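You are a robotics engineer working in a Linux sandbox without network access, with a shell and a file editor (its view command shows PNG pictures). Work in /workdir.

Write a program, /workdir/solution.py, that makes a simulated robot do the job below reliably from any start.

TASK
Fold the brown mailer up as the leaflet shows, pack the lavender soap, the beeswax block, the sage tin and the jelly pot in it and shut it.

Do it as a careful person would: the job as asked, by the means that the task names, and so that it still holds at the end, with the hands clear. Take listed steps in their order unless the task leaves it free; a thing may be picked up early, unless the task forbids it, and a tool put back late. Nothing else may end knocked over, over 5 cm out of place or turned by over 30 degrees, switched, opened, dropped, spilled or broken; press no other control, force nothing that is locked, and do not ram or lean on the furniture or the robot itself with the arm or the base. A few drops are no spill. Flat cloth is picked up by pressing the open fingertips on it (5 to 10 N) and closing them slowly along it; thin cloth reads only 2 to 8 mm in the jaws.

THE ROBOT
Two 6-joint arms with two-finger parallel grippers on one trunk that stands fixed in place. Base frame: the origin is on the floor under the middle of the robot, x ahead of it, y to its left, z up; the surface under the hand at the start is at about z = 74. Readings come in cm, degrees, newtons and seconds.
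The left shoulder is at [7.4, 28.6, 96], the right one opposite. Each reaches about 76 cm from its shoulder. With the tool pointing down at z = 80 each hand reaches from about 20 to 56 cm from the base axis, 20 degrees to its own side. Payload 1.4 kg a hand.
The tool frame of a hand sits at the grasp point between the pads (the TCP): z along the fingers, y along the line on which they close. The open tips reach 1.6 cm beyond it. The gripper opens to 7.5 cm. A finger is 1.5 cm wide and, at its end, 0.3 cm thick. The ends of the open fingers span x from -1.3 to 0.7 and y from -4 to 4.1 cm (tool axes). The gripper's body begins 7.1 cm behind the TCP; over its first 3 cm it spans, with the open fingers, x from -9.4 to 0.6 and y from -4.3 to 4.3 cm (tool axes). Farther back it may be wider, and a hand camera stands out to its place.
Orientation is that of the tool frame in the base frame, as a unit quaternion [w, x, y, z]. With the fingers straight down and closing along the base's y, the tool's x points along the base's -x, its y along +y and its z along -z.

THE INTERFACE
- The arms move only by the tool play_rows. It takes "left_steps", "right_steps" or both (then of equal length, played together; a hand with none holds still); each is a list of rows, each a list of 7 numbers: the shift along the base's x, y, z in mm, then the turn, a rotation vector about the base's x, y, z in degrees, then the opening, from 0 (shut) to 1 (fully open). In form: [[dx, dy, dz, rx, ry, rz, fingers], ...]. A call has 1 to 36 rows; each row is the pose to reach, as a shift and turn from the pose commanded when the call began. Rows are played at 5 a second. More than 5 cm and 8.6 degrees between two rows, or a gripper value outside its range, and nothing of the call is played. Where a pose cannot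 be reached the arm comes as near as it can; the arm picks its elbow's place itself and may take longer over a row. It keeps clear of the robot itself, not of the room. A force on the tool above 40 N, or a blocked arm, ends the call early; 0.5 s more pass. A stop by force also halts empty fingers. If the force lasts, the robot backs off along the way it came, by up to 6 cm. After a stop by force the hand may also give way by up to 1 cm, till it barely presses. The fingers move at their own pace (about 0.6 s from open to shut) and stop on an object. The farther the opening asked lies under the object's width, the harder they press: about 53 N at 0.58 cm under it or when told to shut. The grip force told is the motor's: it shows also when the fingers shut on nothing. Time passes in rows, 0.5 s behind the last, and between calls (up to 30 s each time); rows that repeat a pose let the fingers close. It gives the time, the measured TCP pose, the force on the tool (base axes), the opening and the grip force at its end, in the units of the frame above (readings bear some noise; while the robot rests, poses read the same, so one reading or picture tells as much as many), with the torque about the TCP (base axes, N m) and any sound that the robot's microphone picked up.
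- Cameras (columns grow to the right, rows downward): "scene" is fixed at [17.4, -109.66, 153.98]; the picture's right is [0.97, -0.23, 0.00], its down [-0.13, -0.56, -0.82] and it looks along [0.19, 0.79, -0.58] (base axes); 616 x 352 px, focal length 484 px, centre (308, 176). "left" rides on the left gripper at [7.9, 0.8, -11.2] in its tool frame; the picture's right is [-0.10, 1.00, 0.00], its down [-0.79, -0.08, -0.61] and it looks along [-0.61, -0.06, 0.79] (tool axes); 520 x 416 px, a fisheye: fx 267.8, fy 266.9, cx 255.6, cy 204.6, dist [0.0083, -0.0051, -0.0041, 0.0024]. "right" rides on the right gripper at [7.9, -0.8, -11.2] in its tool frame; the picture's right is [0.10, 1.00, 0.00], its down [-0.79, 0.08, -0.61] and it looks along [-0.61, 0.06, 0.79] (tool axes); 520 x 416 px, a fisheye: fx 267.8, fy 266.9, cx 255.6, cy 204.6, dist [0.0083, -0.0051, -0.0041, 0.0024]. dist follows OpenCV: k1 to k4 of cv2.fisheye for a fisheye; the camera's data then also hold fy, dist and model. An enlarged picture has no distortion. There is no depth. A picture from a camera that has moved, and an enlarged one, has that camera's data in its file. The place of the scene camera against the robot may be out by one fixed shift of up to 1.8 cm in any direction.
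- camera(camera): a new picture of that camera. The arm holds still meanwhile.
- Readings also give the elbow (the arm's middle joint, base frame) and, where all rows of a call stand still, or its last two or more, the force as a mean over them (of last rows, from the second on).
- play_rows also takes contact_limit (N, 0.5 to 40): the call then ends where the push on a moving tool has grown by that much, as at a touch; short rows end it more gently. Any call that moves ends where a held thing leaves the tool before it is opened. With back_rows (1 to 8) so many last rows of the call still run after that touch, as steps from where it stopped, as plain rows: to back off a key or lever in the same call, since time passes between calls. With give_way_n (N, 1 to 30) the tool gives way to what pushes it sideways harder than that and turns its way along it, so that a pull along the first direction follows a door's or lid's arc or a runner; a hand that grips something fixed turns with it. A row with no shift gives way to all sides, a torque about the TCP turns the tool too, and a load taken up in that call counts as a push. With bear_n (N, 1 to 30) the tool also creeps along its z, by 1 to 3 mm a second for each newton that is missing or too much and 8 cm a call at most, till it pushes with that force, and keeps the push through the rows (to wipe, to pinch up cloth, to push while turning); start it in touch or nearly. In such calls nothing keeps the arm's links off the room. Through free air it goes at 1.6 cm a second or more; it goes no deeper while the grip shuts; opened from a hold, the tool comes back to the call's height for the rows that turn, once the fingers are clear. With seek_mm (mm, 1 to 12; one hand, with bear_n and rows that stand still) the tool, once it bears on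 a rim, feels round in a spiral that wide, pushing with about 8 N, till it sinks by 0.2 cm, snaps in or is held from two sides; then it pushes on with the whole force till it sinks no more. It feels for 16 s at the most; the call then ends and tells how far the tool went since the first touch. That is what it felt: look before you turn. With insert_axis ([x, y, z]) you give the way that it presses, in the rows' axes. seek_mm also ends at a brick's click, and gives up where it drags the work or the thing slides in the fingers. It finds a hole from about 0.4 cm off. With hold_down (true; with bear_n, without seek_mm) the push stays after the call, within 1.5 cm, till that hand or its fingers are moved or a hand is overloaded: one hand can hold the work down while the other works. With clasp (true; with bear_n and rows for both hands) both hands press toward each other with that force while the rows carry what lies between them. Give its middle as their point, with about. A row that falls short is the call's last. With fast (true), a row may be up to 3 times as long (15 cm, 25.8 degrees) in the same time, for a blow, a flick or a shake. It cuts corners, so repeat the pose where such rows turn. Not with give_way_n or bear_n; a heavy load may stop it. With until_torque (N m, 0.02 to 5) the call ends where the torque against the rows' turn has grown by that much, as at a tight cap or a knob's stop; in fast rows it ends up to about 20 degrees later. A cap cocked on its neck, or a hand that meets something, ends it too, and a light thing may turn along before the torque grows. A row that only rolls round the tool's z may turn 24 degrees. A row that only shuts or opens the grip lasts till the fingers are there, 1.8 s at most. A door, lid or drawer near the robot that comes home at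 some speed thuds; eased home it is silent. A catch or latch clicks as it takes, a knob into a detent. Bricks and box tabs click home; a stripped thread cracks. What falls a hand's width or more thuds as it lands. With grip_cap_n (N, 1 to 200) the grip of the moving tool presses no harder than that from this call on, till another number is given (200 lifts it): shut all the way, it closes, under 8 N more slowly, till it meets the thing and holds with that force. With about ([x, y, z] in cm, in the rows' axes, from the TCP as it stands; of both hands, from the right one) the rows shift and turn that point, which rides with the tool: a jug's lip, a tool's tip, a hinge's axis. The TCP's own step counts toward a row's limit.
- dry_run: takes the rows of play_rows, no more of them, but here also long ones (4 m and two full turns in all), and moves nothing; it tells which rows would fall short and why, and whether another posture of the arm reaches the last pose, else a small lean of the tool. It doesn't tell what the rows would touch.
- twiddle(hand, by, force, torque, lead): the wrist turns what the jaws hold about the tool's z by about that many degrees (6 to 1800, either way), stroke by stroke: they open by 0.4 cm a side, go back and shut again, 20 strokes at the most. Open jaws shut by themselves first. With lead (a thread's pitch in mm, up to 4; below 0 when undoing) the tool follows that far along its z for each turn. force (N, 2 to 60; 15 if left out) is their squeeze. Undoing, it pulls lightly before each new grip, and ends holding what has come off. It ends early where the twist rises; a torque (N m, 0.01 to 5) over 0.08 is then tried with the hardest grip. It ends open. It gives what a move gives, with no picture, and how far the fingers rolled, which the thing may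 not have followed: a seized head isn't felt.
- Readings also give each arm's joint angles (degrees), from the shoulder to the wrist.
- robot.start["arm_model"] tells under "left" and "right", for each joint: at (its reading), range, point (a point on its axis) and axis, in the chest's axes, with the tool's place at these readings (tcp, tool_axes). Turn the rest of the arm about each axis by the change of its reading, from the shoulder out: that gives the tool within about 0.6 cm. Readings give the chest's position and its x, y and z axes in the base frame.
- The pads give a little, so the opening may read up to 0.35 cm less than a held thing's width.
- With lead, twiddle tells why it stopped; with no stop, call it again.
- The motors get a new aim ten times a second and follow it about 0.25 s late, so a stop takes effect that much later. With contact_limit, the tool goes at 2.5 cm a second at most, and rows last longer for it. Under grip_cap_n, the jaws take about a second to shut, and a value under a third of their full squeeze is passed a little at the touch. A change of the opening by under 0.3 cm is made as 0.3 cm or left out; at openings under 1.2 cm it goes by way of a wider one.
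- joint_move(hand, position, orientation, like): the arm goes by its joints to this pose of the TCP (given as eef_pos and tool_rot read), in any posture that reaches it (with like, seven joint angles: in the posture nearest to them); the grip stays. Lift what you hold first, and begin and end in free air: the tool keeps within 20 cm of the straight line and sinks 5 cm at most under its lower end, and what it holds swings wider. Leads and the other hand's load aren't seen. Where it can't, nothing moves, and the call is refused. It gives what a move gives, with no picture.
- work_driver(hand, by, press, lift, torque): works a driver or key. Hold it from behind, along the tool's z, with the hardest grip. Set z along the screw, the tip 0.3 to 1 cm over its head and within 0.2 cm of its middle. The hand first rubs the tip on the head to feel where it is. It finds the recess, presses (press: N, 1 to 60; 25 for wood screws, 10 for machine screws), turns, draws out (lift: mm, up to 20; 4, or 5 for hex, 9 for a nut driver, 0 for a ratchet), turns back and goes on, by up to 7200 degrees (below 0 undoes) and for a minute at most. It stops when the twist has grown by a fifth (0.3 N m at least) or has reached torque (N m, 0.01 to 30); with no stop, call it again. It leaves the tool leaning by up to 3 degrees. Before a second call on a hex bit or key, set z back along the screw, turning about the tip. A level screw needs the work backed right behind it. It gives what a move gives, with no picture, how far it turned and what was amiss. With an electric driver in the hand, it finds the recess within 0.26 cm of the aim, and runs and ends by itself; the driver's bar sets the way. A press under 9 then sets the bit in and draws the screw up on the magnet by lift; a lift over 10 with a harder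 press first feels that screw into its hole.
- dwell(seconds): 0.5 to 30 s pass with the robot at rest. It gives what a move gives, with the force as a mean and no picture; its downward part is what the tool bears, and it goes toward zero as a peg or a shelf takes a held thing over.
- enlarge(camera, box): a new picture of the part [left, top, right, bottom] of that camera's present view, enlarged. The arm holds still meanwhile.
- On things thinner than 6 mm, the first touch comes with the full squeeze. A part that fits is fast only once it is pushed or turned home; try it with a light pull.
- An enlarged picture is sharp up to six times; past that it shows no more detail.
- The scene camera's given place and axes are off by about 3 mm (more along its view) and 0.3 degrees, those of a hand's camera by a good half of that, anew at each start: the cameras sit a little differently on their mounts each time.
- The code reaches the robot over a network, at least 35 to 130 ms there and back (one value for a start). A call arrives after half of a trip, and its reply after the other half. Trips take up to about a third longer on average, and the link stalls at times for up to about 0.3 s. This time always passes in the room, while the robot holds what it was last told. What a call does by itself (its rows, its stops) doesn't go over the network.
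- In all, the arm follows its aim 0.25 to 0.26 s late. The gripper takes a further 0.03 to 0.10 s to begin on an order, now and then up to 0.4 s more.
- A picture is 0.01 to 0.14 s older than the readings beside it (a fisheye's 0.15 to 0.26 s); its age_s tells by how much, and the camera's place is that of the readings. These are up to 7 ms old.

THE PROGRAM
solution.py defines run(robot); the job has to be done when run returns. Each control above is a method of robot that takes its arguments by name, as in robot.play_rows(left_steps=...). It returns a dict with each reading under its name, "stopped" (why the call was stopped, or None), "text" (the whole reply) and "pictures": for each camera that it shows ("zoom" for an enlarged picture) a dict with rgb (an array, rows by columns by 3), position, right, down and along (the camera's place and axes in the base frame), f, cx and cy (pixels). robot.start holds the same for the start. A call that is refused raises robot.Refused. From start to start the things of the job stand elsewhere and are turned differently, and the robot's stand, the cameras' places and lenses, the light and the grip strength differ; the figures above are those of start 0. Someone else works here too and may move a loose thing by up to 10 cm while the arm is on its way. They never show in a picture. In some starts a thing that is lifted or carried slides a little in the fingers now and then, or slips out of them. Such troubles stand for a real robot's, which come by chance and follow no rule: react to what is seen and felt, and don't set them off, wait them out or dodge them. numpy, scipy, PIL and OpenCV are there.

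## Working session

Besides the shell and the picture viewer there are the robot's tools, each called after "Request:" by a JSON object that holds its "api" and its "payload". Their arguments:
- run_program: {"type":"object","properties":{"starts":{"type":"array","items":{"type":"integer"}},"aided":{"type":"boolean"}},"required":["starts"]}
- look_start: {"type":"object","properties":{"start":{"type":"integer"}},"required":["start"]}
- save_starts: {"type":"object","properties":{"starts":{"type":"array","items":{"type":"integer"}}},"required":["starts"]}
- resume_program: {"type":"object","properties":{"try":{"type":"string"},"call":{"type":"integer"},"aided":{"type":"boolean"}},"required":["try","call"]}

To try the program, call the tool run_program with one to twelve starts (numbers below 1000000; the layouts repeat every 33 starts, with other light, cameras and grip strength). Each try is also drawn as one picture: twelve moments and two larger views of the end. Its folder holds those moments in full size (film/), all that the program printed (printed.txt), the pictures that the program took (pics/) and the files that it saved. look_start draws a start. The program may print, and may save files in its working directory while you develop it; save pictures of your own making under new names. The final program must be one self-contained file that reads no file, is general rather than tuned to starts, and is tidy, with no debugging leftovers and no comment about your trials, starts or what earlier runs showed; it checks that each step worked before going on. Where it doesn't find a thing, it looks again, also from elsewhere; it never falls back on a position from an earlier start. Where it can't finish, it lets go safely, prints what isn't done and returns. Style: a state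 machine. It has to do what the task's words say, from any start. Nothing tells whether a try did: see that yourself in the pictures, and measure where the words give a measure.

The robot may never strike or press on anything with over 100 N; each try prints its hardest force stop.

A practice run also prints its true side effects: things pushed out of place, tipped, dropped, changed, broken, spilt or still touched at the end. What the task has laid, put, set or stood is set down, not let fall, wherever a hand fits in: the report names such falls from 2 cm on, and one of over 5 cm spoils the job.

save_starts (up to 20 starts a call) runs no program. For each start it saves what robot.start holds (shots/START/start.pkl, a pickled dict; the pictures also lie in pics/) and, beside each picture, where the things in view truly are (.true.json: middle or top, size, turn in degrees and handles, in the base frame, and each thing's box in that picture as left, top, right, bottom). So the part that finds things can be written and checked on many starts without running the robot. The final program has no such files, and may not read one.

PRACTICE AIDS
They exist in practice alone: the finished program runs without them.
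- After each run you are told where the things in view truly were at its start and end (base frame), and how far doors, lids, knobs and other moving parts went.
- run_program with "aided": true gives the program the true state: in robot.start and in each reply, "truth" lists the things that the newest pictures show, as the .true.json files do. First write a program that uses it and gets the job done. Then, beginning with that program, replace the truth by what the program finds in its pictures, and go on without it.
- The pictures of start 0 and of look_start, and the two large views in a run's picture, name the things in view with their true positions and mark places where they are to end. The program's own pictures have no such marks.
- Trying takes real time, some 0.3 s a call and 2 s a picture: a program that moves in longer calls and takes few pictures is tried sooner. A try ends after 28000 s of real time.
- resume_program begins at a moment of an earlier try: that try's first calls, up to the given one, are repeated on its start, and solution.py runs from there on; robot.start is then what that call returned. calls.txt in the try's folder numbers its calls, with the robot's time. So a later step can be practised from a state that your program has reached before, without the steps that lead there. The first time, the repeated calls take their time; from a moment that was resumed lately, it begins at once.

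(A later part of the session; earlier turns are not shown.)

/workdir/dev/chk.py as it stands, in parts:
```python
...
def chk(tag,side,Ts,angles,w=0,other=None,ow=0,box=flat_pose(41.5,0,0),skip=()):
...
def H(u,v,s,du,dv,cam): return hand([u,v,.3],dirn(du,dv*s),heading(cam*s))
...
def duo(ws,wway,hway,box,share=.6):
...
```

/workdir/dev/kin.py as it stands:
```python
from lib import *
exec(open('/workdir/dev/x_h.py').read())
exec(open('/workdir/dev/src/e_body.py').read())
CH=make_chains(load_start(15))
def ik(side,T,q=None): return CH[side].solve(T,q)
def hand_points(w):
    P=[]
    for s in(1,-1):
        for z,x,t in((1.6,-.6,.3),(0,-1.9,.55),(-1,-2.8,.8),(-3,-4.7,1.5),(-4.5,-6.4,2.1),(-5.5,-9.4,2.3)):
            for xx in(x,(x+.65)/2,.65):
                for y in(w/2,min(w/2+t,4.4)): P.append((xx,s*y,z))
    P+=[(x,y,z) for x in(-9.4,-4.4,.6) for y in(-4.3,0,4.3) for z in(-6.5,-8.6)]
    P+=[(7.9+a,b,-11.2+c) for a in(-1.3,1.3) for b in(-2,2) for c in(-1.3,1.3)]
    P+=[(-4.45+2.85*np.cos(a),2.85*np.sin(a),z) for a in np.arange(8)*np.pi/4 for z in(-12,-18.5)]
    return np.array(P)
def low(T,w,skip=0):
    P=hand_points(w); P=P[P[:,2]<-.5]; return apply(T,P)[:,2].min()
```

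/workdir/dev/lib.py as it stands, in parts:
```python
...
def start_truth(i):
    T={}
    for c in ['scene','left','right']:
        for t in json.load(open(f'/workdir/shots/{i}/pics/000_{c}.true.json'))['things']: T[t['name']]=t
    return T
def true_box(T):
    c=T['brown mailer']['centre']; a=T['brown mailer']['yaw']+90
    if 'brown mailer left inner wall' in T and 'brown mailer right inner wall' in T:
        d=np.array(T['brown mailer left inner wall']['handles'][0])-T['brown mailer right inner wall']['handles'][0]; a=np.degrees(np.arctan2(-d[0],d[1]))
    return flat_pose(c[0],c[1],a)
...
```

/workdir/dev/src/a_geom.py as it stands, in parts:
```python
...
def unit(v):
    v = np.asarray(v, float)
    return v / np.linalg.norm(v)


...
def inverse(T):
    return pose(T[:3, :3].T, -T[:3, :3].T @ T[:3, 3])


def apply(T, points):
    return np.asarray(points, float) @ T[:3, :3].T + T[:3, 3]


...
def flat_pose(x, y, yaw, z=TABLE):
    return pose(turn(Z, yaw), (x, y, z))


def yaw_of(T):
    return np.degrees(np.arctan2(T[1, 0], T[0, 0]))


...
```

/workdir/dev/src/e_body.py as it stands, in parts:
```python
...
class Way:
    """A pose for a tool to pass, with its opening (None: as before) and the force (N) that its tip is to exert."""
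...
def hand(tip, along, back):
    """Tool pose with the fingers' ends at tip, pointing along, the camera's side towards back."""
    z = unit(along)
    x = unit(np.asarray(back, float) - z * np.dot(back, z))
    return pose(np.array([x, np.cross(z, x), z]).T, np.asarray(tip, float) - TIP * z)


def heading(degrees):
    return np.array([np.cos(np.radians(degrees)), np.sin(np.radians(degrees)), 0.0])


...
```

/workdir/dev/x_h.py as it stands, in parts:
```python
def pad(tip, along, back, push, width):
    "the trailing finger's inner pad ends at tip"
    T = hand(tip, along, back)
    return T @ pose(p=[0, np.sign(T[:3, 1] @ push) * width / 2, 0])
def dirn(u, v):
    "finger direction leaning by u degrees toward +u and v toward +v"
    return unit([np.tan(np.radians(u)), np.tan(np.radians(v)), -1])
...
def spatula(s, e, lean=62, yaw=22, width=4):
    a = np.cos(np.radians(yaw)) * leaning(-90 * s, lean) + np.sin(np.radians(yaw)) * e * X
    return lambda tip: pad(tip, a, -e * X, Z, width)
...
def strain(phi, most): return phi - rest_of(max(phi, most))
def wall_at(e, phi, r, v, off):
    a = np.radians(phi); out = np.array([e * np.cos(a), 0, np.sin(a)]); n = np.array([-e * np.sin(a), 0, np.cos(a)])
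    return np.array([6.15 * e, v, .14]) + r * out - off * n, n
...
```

View /workdir/dev/m.png

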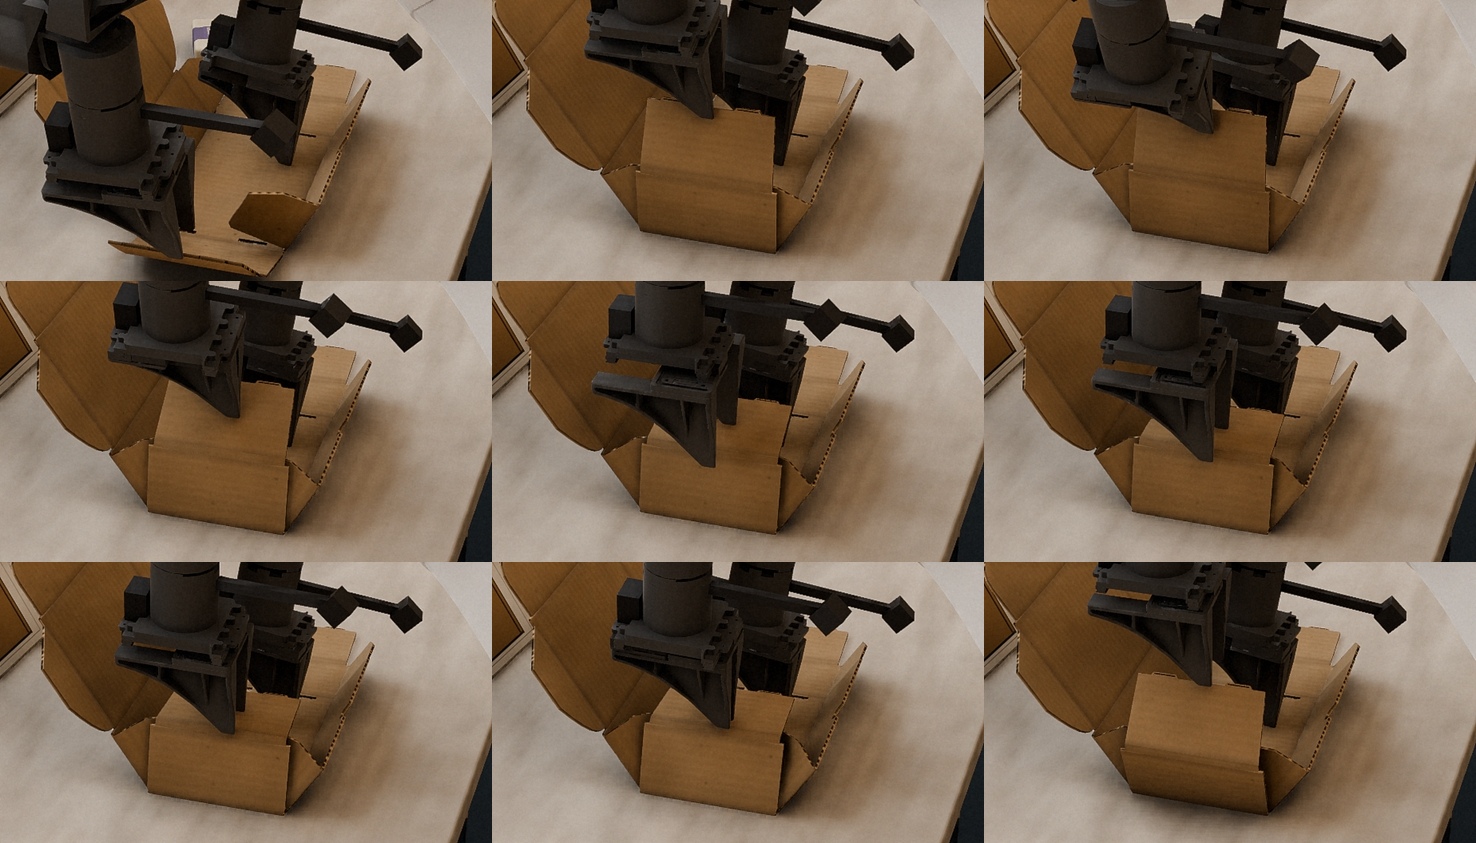

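```bash
cd /workdir/dev
cat >> x_h.py <<'E'
def back_way(phi, s, most, r=8.5, v=7, off=.5, M=35):
    p, n = wall_at(1, phi, r, v * s, off)
    return Way(hand(p, dirn(np.interp(phi, [90, 150], [-18, 0]), -np.interp(phi, [100, 160], [56, 35]) * s), -X), 0, M * max(0, strain(phi, most)) / strain(max(phi, most), most) / r * n)
E
cat > k3.py <<'E'
from chk import *
B=flat_pose(43.6,-1.4,6); Hh=Way(H(0,-16,1,5,20,-170),0,-24*Z)
chk('hold','right',Hh.T,{'back':170},box=B)
for v in (17,12,7): chk('in %d'%v,'left',back_way(56,1,140,v=v).T,{'back':72,'wingL':0},box=B)
for p in (60,75,90,110,130,150,170):
    w=back_way(p,1,140); chk(str(p),'left',w.T,{'back':p},box=B); print(np.round(duo('left',[w],Hh,B),1))
E
python3 k3.py
```

```text
hold           ik [52] j4 plate 19.6 table 1.4 hands [] {'outerR': 0.1, 'topR': -0.0, 'innerR': 0.2}
in 17          ik [-90] j4 plate 0.0 table 0.0 hands [] {}
in 12          ik [-90] j4 plate 0.0 table 0.0 hands [] {}
in 7           ik [-90] j3 plate 0.0 table 0.0 hands [] {}
60             ik [-90] j3 plate 0.0 table 0.0 hands [] {}
[ 21.3  23.1  21.3  13.7 -90. ]
75             ik [27] j4 plate 15.9 table 8.5 hands [] {'lid': -0.3, 'wingL': -0.7}
[21.  22.9 21.  15.9 27.9]
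90             ik [31] j5 plate 17.2 table 8.9 hands [] {'lid': -0.1, 'wingL': 0.1}
[20.8 22.5 20.7 17.1 31.6]
110            ik [35] j5 plate 18.9 table 9.1 hands [] {'lid': -0.1, 'wingL': 0.3}
[21.  22.3 21.2 18.8 36. ]
130            ik [44] j5 plate 18.8 table 7.9 hands [] {'lid': -0.1, 'wingL': 0.6}
[21.4 22.9 22.2 17.7 44.2]
150            ik [53] j5 plate 16.0 table 6.0 hands [] {'lid': 0.1, 'wingL': 0.9}
[21.9 23.6 23.2 14.8 52.6]
170            ik [56] j5 plate 14.9 table 3.3 hands [] {'lid': 0.2}
[22.2 23.8 22.8 14.1 52.6]
```

```bash
cd /workdir/dev; cat > k5.py <<'E'
from chk import *
for i in range(33):
    T=start_truth(i); B=true_box(T); row=[]
    for side,s in(('left',1),('right',-1)):
        m=lambda Ts:int(min(ik(side,B@T)[1] for T in Ts))
        p=-s*Y
        fl=max(m([pad([8.9,16.1*s,0],unit(-Z+.18*p),heading(h),p,3),pad([8.9,13*s,4.5],unit(-Z+.18*p),heading(h),p,3)]) for h in(180,))
        sp=[m([spatula(s,1,64,y,5)(t) for t in([11,17*s,1],[11,7.5*s,.7],[9.5,7.8*s,3.8])]) for y in(15,30)]
        wg=[m([hand(t,dirn(du,-60*s),-X) for t in([16,16*s,1.2],[16,10.6*s,1],[13,10.4*s,8])]) for du in(0,25)]
        row.append('%s fl %3d sp %3d %3d wing %3d %3d'%(side[0],fl,*sp,*wg))
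    G={n:apply(inverse(B),T[n]['centre'])[:2].round().astype(int).tolist() for n in('lavender soap','jelly pot','beeswax block','sage tin') if n in T}
    print('%2d %3.0f %3.0f %4.0f'%(i,*B[:2,3],yaw_of(B)),' | '.join(row),*G.values())
E
python3 k5.py
```

```text
 0  40 -10   18 l fl  38 sp  33  12 wing  34  45 | r fl  13 sp -90  20 wing -90 -90 [0, -28] [-12, -17] [0, 36] [19, 34]
 1  43   7   -6 l fl   5 sp  23  25 wing -90 -90 | r fl  14 sp  33  38 wing  29  35 [24, -34] [-4, -40] [14, 22] [9, 39]
 2  44  -8    9 l fl  18 sp  36  34 wing  30  37 | r fl -90 sp -90  24 wing -90 -90 [16, -21] [2, -32] [-5, 28] [4, 39]
 3  34   5  -28 l fl  21 sp -90  20 wing -90 -90 | r fl  54 sp   2 -24 wing  35  24 [31, -17] [15, -26] [-16, 24] [15, 27]
 4  36   3  -29 l fl -90 sp -90  21 wing -90 -90 | r fl  54 sp  11 -16 wing  33  29 [28, -18] [23, -32] [7, 30] [-12, 22]
 5  44  -1  -28 l fl -90 sp -90 -90 wing -90 -90 | r fl  43 sp  34  10 wing  31  40 [32, -21] [12, -35] [16, 22] [-17, 18]
 6  40  -5   -3 l fl  17 sp  28  38 wing -90  30 | r fl  31 sp  24  30 wing -90  28 [-7, -36] [19, -24] [23, 22] [14, 21]
 7  37  -0    5 l fl  39 sp  27  26 wing  28  30 | r fl  31 sp  24  31 wing -90  28 [12, -29] [-16, -27] [16, 21] [-7, 40]
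 8  45  -6  -22 l fl -90 sp -90  27 wing -90 -90 | r fl  37 sp  31  25 wing  28  33 [20, -24] [1, -27] [3, 30] [-21, 27]
 9  39   8    6 l fl  37 sp  23  29 wing  15  27 | r fl   9 sp  28  39 wing -90  31 [6, -33] [15, -17] [27, 19] [2, 41]
10  35   4  -28 l fl  14 sp -90  20 wing -90 -90 | r fl  55 sp   6 -19 wing  35  27 [34, -11] [9, -37] [5, 30] [-20, 13]
11  44   6   35 l fl  48 sp  28   3 wing  31  39 | r fl -90 sp -90 -90 wing -90 -90 [-6, -33] [-17, -34] [13, 22] [5, 28]
12  28  -1   26 l fl  39 sp  -1 -45 wing  26  13 | r fl  32 sp  23  22 wing -90  26 [14, -23] [-17, -17] [32, 22] [16, 37]
13  36  -9  -17 l fl -90 sp  25  33 wing -90  22 | r fl  48 sp  24  15 wing  28  28 [27, -15] [23, -24] [-6, 37] [-15, 30]
14  44   2    9 l fl  28 sp  28  36 wing  28  31 | r fl -90 sp  24  31 wing -90 -90 [14, -18] [1, -32] [12, 37] [3, 37]
15  34   0    1 l fl  39 sp  25  28 wing  28  29 | r fl  38 sp  25  29 wing  28  29 [21, -24] [29, -22] [9, 37] [31, 20]
16  46 -11   32 l fl  37 sp  21   8 wing  44  37 | r fl -90 sp -90 -90 wing -90 -90 [0, -27] [-16, -27] [22, 23] [9, 32]
17  43  -4   -2 l fl -90 sp  27  37 wing -90  30 | r fl  21 sp  24  31 wing -90  28 [21, -21] [-7, -31] [7, 31] [-11, 31]
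18  38  -2  -35 l fl -90 sp -90 -90 wing -90 -90 | r fl  52 sp  10 -22 wing  32  25 [15, -27] [2, -27] [-17, 34] [-20, 17]
19  41  -0   12 l fl  36 sp  31  26 wing  28  33 | r fl -90 sp  23  27 wing -90 -90 [21, -21] [-1, -28] [11, 24] [-6, 32]
20  38  -4   10 l fl  38 sp  33  23 wing  29  35 | r fl  23 sp  23  25 wing -90 -90 [19, -34] [11, -27] [9, 23] [28, 19]
21  46 -15  -27 l fl -90 sp -90 -90 wing -90 -90 | r fl  38 sp  26  28 wing  28  30 [17, -22] [8, -28] [-8, 30] [-9, 40]
22  40   4  -15 l fl   8 sp  21  24 wing -90 -90 | r fl  39 sp  36  19 wing  30  37 [12, -20] [26, -22] [-15, 37] [23, 25]
23  35 -15  -22 l fl -90 sp  26  35 wing -90 -90 | r fl  50 sp  23  18 wing  28  27 [1, -28] [19, -23] [-11, 40] [-16, 23]
24  32  -7  -16 l fl  24 sp  25  33 wing -90  29 | r fl  52 sp  24   7 wing  28  28 [24, -21] [17, -29] [14, 25] [-9, 27]
25  36  16 -115 l fl -90 sp -90 -90 wing -90 -90 | r fl -51 sp -90 -90 wing -16 -56 [38, 6] [39, 17] [-28, 2] [-22, -20]
26  43   4  -28 l fl -90 sp -90 -90 wing -90 -90 | r fl  45 sp  26   4 wing  34  44 [28, -12] [21, -30] [-12, 21] [0, 33]
27  32   1  -11 l fl  35 sp  23  27 wing -90  27 | r fl  49 sp  30   9 wing  28  32 [19, -33] [36, -17] [14, 28] [-3, 31]
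28  32   1  -16 l fl  31 sp  23  25 wing -90  27 | r fl  52 sp  26   3 wing  28  34 [25, -27] [39, -16] [9, 29] [-18, 29]
29  28   7   11 l fl  50 sp  23   3 wing  28  27 | r fl  38 sp  27  27 wing  28  30 [5, -31] [-7, -30] [14, 21] [22, 31]
30  34   5   -9 l fl  36 sp  23  25 wing -90  27 | r fl  45 sp  33  15 wing  29  35 [18, -20] [26, -15] [-12, 38] [18, 31]
31  39   7  -19 l fl  11 sp -90  21 wing -90 -90 | r fl  42 sp  33  10 wing  33  42 [14, -34] [26, -29] [0, 33] [13, 25]
32  42  -8   14 l fl  32 sp  40  23 wing  31  40 | r fl -90 sp -90  22 wing -90 -90 [16, -25] [-12, -35] [12, 29] [-1, 38]
```

```bash
cd /workdir; ls dev dev/src; wc -l dev/src/*.py dev/x_*.py
```

```text
dev:
build.py
cal.pkl
chk.py
k1.py
k2.py
k3.py
k4.py
k5.py
kin.py
last.sh
lib.py
m.png
mont.py
pics.sh
rect.png
sl.py
src
t1.py
t2.py
t3.py
t4.py
t5.py
t6.py
t7.py
t8.py
t9.py
tq.py
tq2.py
tx.py
txt.py
x_base.py
x_cal.py
x_e1.py
x_e10.py
x_e11.py
x_e12.py
x_e13.py
x_e14.py
x_e15.py
x_e16.py
x_e17.py
x_e18.py
x_e19.py
x_e2.py
x_e20.py
x_e21.py
x_e22.py
x_e3.py
x_e4.py
x_e5.py
x_e6.py
x_e7.py
x_e8.py
x_e9.py
x_h.py

dev/src:
a_geom.py
b_kin.py
c_fit.py
d_world.py
e_body.py
f_plan.py
  169 dev/src/a_geom.py
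   61 dev/src/b_kin.py
  168 dev/src/c_fit.py
  190 dev/src/d_world.py
  208 dev/src/e_body.py
  116 dev/src/f_plan.py
   65 dev/x_base.py
   13 dev/x_cal.py
   28 dev/x_e1.py
   21 dev/x_e10.py
   23 dev/x_e11.py
   16 dev/x_e12.py
   23 dev/x_e13.py
   26 dev/x_e14.py
   19 dev/x_e15.py
   16 dev/x_e16.py
   28 dev/x_e17.py
   38 dev/x_e18.py
   26 dev/x_e19.py
   19 dev/x_e2.py
   43 dev/x_e20.py
   29 dev/x_e21.py
   26 dev/x_e22.py
   18 dev/x_e3.py
   24 dev/x_e4.py
   16 dev/x_e5.py
   25 dev/x_e6.py
   20 dev/x_e7.py
   12 dev/x_e8.py
   32 dev/x_e9.py
  114 dev/x_h.py
 1632 total
```

```bash
cd /workdir/dev; cat src/a_geom.py src/e_body.py
```

```text
import re

import numpy as np
import cv2
from scipy.spatial import cKDTree
from scipy.spatial.transform import Rotation as Rot

TABLE = 74.0
CARD = 0.28
X, Y, Z = np.eye(3)


# ---------------------------------------------------------------- poses

def unit(v):
    v = np.asarray(v, float)
    return v / np.linalg.norm(v)


def turn(axis, degrees):
    return cv2.Rodrigues(unit(axis) * np.radians(degrees))[0]


def rotvec(R):
    return Rot.from_matrix(R).as_rotvec()


def pose(R=None, p=(0, 0, 0)):
    T = np.eye(4)
    if R is not None:
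        T[:3, :3] = R
    T[:3, 3] = p
    return T


def inverse(T):
    return pose(T[:3, :3].T, -T[:3, :3].T @ T[:3, 3])


def apply(T, points):
    return np.asarray(points, float) @ T[:3, :3].T + T[:3, 3]


def about(point, axis, degrees):
    R = turn(axis, degrees)
    return pose(R, np.asarray(point, float) - R @ point)


def twist(x):
    """Pose from a shift (cm) and a rotation vector (radians)."""
    return pose(cv2.Rodrigues(np.asarray(x[3:6], float))[0], x[:3])


def untwist(T):
    return np.r_[T[:3, 3], rotvec(T[:3, :3])]


def blend(A, B, s):
    R = cv2.Rodrigues(s * rotvec(B[:3, :3] @ A[:3, :3].T))[0] @ A[:3, :3]
    return pose(R, A[:3, 3] + s * (B[:3, 3] - A[:3, 3]))


def gap(A, B):
    """Distance (cm) and angle (degrees) between two poses."""
    return (np.linalg.norm(A[:3, 3] - B[:3, 3]),
            np.degrees(np.linalg.norm(rotvec(B[:3, :3] @ A[:3, :3].T))))


def flat_pose(x, y, yaw, z=TABLE):
    return pose(turn(Z, yaw), (x, y, z))


def yaw_of(T):
    return np.degrees(np.arctan2(T[1, 0], T[0, 0]))


def wrap(degrees, period=360.0):
    return (degrees + period / 2) % period - period / 2


# ---------------------------------------------------------------- the mailer
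# Mailer frame: origin under the middle of the floor, x towards the lid, y to
# the left. Every panel is given as it lies in the flat blank.

def mirrored(half):
    return half + [(u, -v) for u, v in reversed(half)]


def make_panels():
    """name: (parent, point on the crease, axis of the fold, outline)."""
    panels = {
        'floor': (None, (0, 0), X, mirrored([(-6.15, 9.83), (6.15, 9.83)])),
        'front': ('floor', (-6.15, 0), Y, mirrored([(-11.35, .3), (-11.7, .8), (-12.38, 1.05), (-12.38, 9.5), (-6.15, 9.5)])),
        'back': ('floor', (6.15, 0), -Y, mirrored([(6.15, 9.5), (12.42, 9.5)])),
        'lid': ('back', (12.42, 0), -Y, mirrored([(12.42, 8.72), (24.38, 8.72)])),
        'tuck': ('lid', (24.38, 0), -Y, mirrored([(24.38, 8.15), (27.7, 8.15), (28.75, 7.85), (29.55, 7.05), (29.85, 6.0)])),
    }
    ear = [(12.2, 9.5), (12.0, 12.75), (10.63, 15.2), (6.9, 15.2), (6.48, 14.75), (6.48, 9.5)]
    wing = [(12.65, 8.72), (12.8, 9.4), (13.2, 10.4), (14.1, 11.55), (15.3, 12.55), (17.7, 14.0), (21.75, 14.0), (23.6, 8.72)]
    inner = [(-5.85, 16.81), (-5.55, 22.87), (-4.4, 22.87), (-4.2, 23.17), (-2.2, 23.17), (-2.0, 22.87),
             (2.0, 22.87), (2.2, 23.17), (4.2, 23.17), (4.4, 22.87), (5.55, 22.87), (5.85, 16.81)]
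    for side, s in (('L', 1), ('R', -1)):
        for name, parent, crease, outline in (
                ('outer' + side, 'floor', 9.83, [(-6.25, 9.83), (-6.25, 16.12), (6.25, 16.12), (6.25, 9.83)]),
                ('top' + side, 'outer' + side, 16.12, [(-5.87, 16.12), (-5.87, 16.81), (5.87, 16.81), (5.87, 16.12)]),
                ('inner' + side, 'top' + side, 16.81, inner),
                ('frontear' + side, 'front', 9.5, [(-u, v) for u, v in ear]),
                ('backear' + side, 'back', 9.5, ear),
                ('wing' + side, 'lid', 8.72, wing)):
            panels[name] = (parent, (0, s * crease), s * X, [(u, s * v) for u, v in outline])
    return {name: (parent, np.array([*crease, CARD / 2]), axis, np.array(outline, float))
            for name, (parent, crease, axis, outline) in panels.items()}


PANELS = make_panels()
NAMES = list(PANELS)


def panel_poses(angles):
    """For each panel, the pose that carries it from the flat blank to its folded place."""
    poses = {}
    for name, (parent, crease, axis, _) in PANELS.items():
        poses[name] = np.eye(4) if parent is None else poses[parent] @ about(crease, axis, angles.get(name, 0.0))
    return poses


def inside_outline(outline, points):
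    a, b = outline, np.roll(outline, -1, axis=0)
    u, v = points[:, :1], points[:, 1:2]
    spans = (a[:, 1] > v) != (b[:, 1] > v)
    slope = (b[:, 0] - a[:, 0]) / np.where(b[:, 1] == a[:, 1], 1.0, b[:, 1] - a[:, 1])
    return (spans & (u < a[:, 0] + (v - a[:, 1]) * slope)).sum(axis=1) % 2 == 1


# ---------------------------------------------------------------- cameras

class View:
    """One picture with its lens and its place as the robot reads it."""

    def __init__(self, picture):
        self.rgb = np.asarray(picture['rgb'])
        self.height, self.width = self.rgb.shape[:2]
        self.f = np.array([picture['f'], picture.get('fy', picture['f'])], float)
        self.centre = np.array([picture['cx'], picture['cy']], float)
        self.dist = np.array(picture['dist'], float) if picture.get('model') == 'fisheye' else None
        axes = np.array([picture['right'], picture['down'], picture['along']], float).T
        self.read_pose = pose(Rot.from_matrix(axes).as_matrix(), picture['position'])

    def bent(self, theta):
        k, t = self.dist, theta * theta
        return theta * (1 + t * (k[0] + t * (k[1] + t * (k[2] + t * k[3]))))

    def project(self, P):
        """Pixels of points given in the camera's frame."""
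        if self.dist is None:
            return self.centre + self.f * P[..., :2] / np.maximum(P[..., 2:], 1e-3)
        r = np.maximum(np.hypot(P[..., 0], P[..., 1]), 1e-9)
        return self.centre + self.f * P[..., :2] * (self.bent(np.arctan2(r, P[..., 2])) / r)[..., None]

    def rays(self, pixels):
        q = (np.asarray(pixels, float) - self.centre) / self.f
        if self.dist is None:
            d = np.concatenate([q, np.ones(q.shape[:-1] + (1,))], axis=-1)
            return d / np.linalg.norm(d, axis=-1, keepdims=True)
        r = np.maximum(np.hypot(q[..., 0], q[..., 1]), 1e-9)
        theta = r.copy()
        for _ in range(5):
            theta += r - self.bent(theta)
        return np.concatenate([q * (np.sin(theta) / r)[..., None], np.cos(theta)[..., None]], axis=-1)


# ---------------------------------------------------------------- moving the arms

OPEN = 7.5
TIP = 1.6


class Trouble(Exception):
    """A step did not go as it should."""


class Way:
    """A pose for a tool to pass, with its opening (None: as before) and the force (N) that its tip is to exert."""

    def __init__(self, T, grip=None, push=(0, 0, 0)):
        self.T, self.grip, self.push = T, grip, np.array(push, float)

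    def carried(self, frame):
        return Way(frame @ self.T, self.grip, frame[:3, :3] @ self.push)


def ways(path):
    return [w if isinstance(w, Way) else Way(w) for w in (path if isinstance(path, list) else [path])]


class Arm:
    def __init__(self, side, chain, reply):
        self.side, self.chain = side, chain
        self.read(reply)
        self.rest()
        self.grip = min(self.width, OPEN)

    def read(self, reply):
        self.read_pose = read_pose(reply, self.side)
        self.q, _ = self.chain.solve(self.read_pose, np.array(reply[self.side + '_joint angles'], float)[self.chain.used])
        self.width = reply[self.side + '_width']
        self.force = np.array(reply[self.side + '_force'], float)

    def rest(self):
        self.command, self.aim, self.lead, self.push = self.read_pose, self.q.copy(), np.zeros(6), np.zeros(3)

    def commanded(self, aim, lead, push):
        """The pose to ask for, so that the soft joints stand at aim while the tip pushes."""
        T, points, axes = self.chain.forward(aim)
        torque = np.cross(axes, apply(T, TIP * Z) - points) @ push / 100
        q = aim + lead + np.degrees(torque / JOINT_STIFFNESS)
        return self.chain.forward(np.clip(q, self.chain.range[:, 0] + 2.5, self.chain.range[:, 1] - 2.5))[0]


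class Body:
    """The two arms, moved by where their tools truly are."""

    def __init__(self, robot):
        self.robot = robot
        chains = make_chains(robot.start)
        self.arms = {side: Arm(side, chains[side], robot.start) for side in SIDES}
        self.belief = Belief(chains)

    def tool(self, side):
        return self.belief.tool(side, self.arms[side].q)

    def aimed(self, side):
        return self.belief.tool(side, self.arms[side].aim)

    def take(self, reply):
        for side, arm in self.arms.items():
            before = arm.q
            arm.read(reply)
            self.belief.joints_moved(side, arm.q - before)
        self.reply = reply

    def play(self, plans, **options):
        """Plays rows of (joint aim, lead against friction, push, opening) for one or both arms."""
        for first in range(0, len(next(iter(plans.values()))), 36):
            steps, asked = {}, {}
            for side, plan in plans.items():
                arm = self.arms[side]
                asked[side] = [(arm.commanded(*row[:3]), *row) for row in plan[first:first + 36]]
                steps[side + '_steps'] = [[*(10 * (T[:3, 3] - arm.command[:3, 3])).tolist(),
                                           *np.degrees(rotvec(T[:3, :3] @ arm.command[:3, :3].T)).tolist(),
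                                           float(np.clip(grip / OPEN, 0, 1))] for T, _, _, _, grip in asked[side]]
            reply = self.robot.play_rows(**steps, **options)
            self.take(reply)
            short = dict(re.findall(r'(left|right) hand out of reach.*?row (\d+)', reply['text']))
            last = min(map(int, short.values()), default=0) - 1
            for side in plans:
                arm = self.arms[side]
                arm.command, arm.aim, arm.lead, arm.push, arm.grip = asked[side][last]
                if reply['stopped'] or side in short:
                    arm.rest()
            if reply['stopped'] or short:
                return False
        return True

    def move(self, paths, speed=2.5, hold=0, ramp=3.0, leading=0.85, **options):
        """Takes the tools along their ways (base frame), the two in step; speed is in cm a row."""
        paths = {side: [Way(self.aimed(side), self.arms[side].grip, self.arms[side].push)] + ways(path) for side, path in paths.items()}
        legs = max(len(path) for path in paths.values()) - 1
        counts = np.ones(legs, int)
        for path in paths.values():
            path += [path[-1]] * (legs + 1 - len(path))
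            for i, (a, b) in enumerate(zip(path, path[1:])):
                distance, angle = gap(a.T, b.T)
                strain = np.linalg.norm(b.push - a.push)
                counts[i] = max(counts[i], 1 + int(max(distance / speed, angle / min(6.0, 4 * speed)) + strain / ramp))
        plans = {side: [] for side in paths}
        for side, path in paths.items():
            arm = self.arms[side]
            q, lead, grip = arm.aim, arm.lead, arm.grip
            for a, b, count in zip(path, path[1:], counts):
                before, grip = grip, grip if b.grip is None else b.grip
                for s in np.arange(1, count + 1) / count:
                    aim, room = self.belief.joints_for(side, blend(a.T, b.T, s), q)
                    if room < 1.0:
                        raise Trouble(f'the {side} hand cannot reach {np.round(b.T[:3, 3], 1)}')
                    lead = np.clip(lead + np.clip(3 * (aim - q), -0.6, 0.6), -leading * JOINT_FRICTION, leading * JOINT_FRICTION)
                    q = aim
                    plans[side].append((q, lead, a.push + s * (b.push - a.push), before + s * (grip - before)))
            plans[side] += [plans[side][-1]] * hold
        return self.play(plans, **options)

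    def balls(self, side):
        centres, radii = arm_balls(self.belief, side, self.arms[side].q, self.arms[side].width)
        return centres[0], radii

    def posture(self, side, T):
        q, room = self.belief.joints_for(side, T, None)
        if room < 1.0:
            q, room = self.belief.joints_for(side, T, self.arms[side].aim)
        if room < 1.0:
            raise Trouble(f'the {side} hand cannot reach {np.round(T[:3, 3], 1)}')
        return q

    def travel(self, side, way, cloud, load=None):
        """Takes one tool through free air to a pose, around the mailer and a cloud of other things."""
        arm, way = self.arms[side], ways(way)[0]
        grip = arm.grip if way.grip is None else way.grip
        cloud = np.vstack([cloud, mailer_points(self.belief.box, self.belief.angles)])
        route = Route(self.belief, side, max(grip, arm.width), cloud, self.balls(OTHER[side]), load)
        path = route.find(arm.aim, self.posture(side, way.T))
        if path is None:
            raise Trouble(f'no free way for the {side} hand to {np.round(way.T[:3, 3], 1)}')
        plan, lead = [], arm.lead
        for a, b in zip(path, path[1:]):
            poses = [arm.chain.forward(a + s * (b - a))[0] for s in np.linspace(0, 1, 9)]
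            distance, angle = 8 * np.max([gap(A, B) for A, B in zip(poses, poses[1:])], axis=0)
            count = 1 + int(max(distance / 2.6, angle / 6.0))
            for s in np.arange(1, count + 1) / count:
                lead = np.clip(lead + np.clip(3 * (b - a) / count, -0.6, 0.6), -0.85 * JOINT_FRICTION, 0.85 * JOINT_FRICTION)
                plan.append((a + s * (b - a), lead, np.zeros(3)))
            if len(path) > 2:
                plan.append(plan[-1])
        grips = np.linspace(arm.grip, grip, len(plan) + 1)[1:]
        return self.play({side: [(*row, g) for row, g in zip(plan, grips)]})

    def settle(self, sides, within=0.12, tries=3):
        """Works off what joint friction has left between aim and reading; in free air only."""
        for _ in range(tries):
            plans = {}
            for side in sides:
                arm = self.arms[side]
                distance, angle = gap(self.tool(side), self.aimed(side))
                if distance > within or angle > 10 * within:
                    miss = arm.aim - arm.q
                    pull = arm.lead + miss
                    back = (miss * pull < 0.25 * JOINT_FRICTION * np.abs(miss)) & (np.abs(miss) > 0.15)
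                    lead = np.where(back, np.sign(miss) * 0.7 * JOINT_FRICTION, arm.lead + 0.9 * miss)
                    plans[side] = [(arm.aim, np.clip(lead, -2.5 * JOINT_FRICTION, 2.5 * JOINT_FRICTION), arm.push, arm.grip)]
            if not plans:
                return
            self.play(plans)

    def felt(self, side, height):
        """The lowest corner of the fingertips rests on something of this height."""
        arm = self.arms[side]
        corners = apply(self.tool(side), [(x, y * (arm.width / 2 + t), TIP) for x in (-0.6, 0.6) for y in (-1, 1) for t in (0, 0.3)])
        lowest = corners[corners[:, 2].argmin()]
        miss = height - lowest[2]
        if abs(miss) < 1.0:
            self.belief = self.belief.measured(self.belief.arm_jacobian(side, arm.q, lowest)[2], miss, 0.05)
        return miss

    def shoot(self, side):
        view = View(self.robot.camera(camera=side)['pictures'][side])
        arm = self.arms[side]
        return dict(side=side, view=view, q=arm.q.copy(), mount=inverse(arm.read_pose) @ view.read_pose, width=arm.width)

    def look(self, side):
        shot = self.shoot(side)
        self.belief, support = observe(self.belief, shot)
        return support


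def hand(tip, along, back):
    """Tool pose with the fingers' ends at tip, pointing along, the camera's side towards back."""
    z = unit(along)
    x = unit(np.asarray(back, float) - z * np.dot(back, z))
    return pose(np.array([x, np.cross(z, x), z]).T, np.asarray(tip, float) - TIP * z)


def heading(degrees):
    return np.array([np.cos(np.radians(degrees)), np.sin(np.radians(degrees)), 0.0])


def leaning(towards, degrees):
    """Finger direction: down, leaning by degrees towards a heading."""
    return heading(towards) * np.sin(np.radians(degrees)) - Z * np.cos(np.radians(degrees))
```

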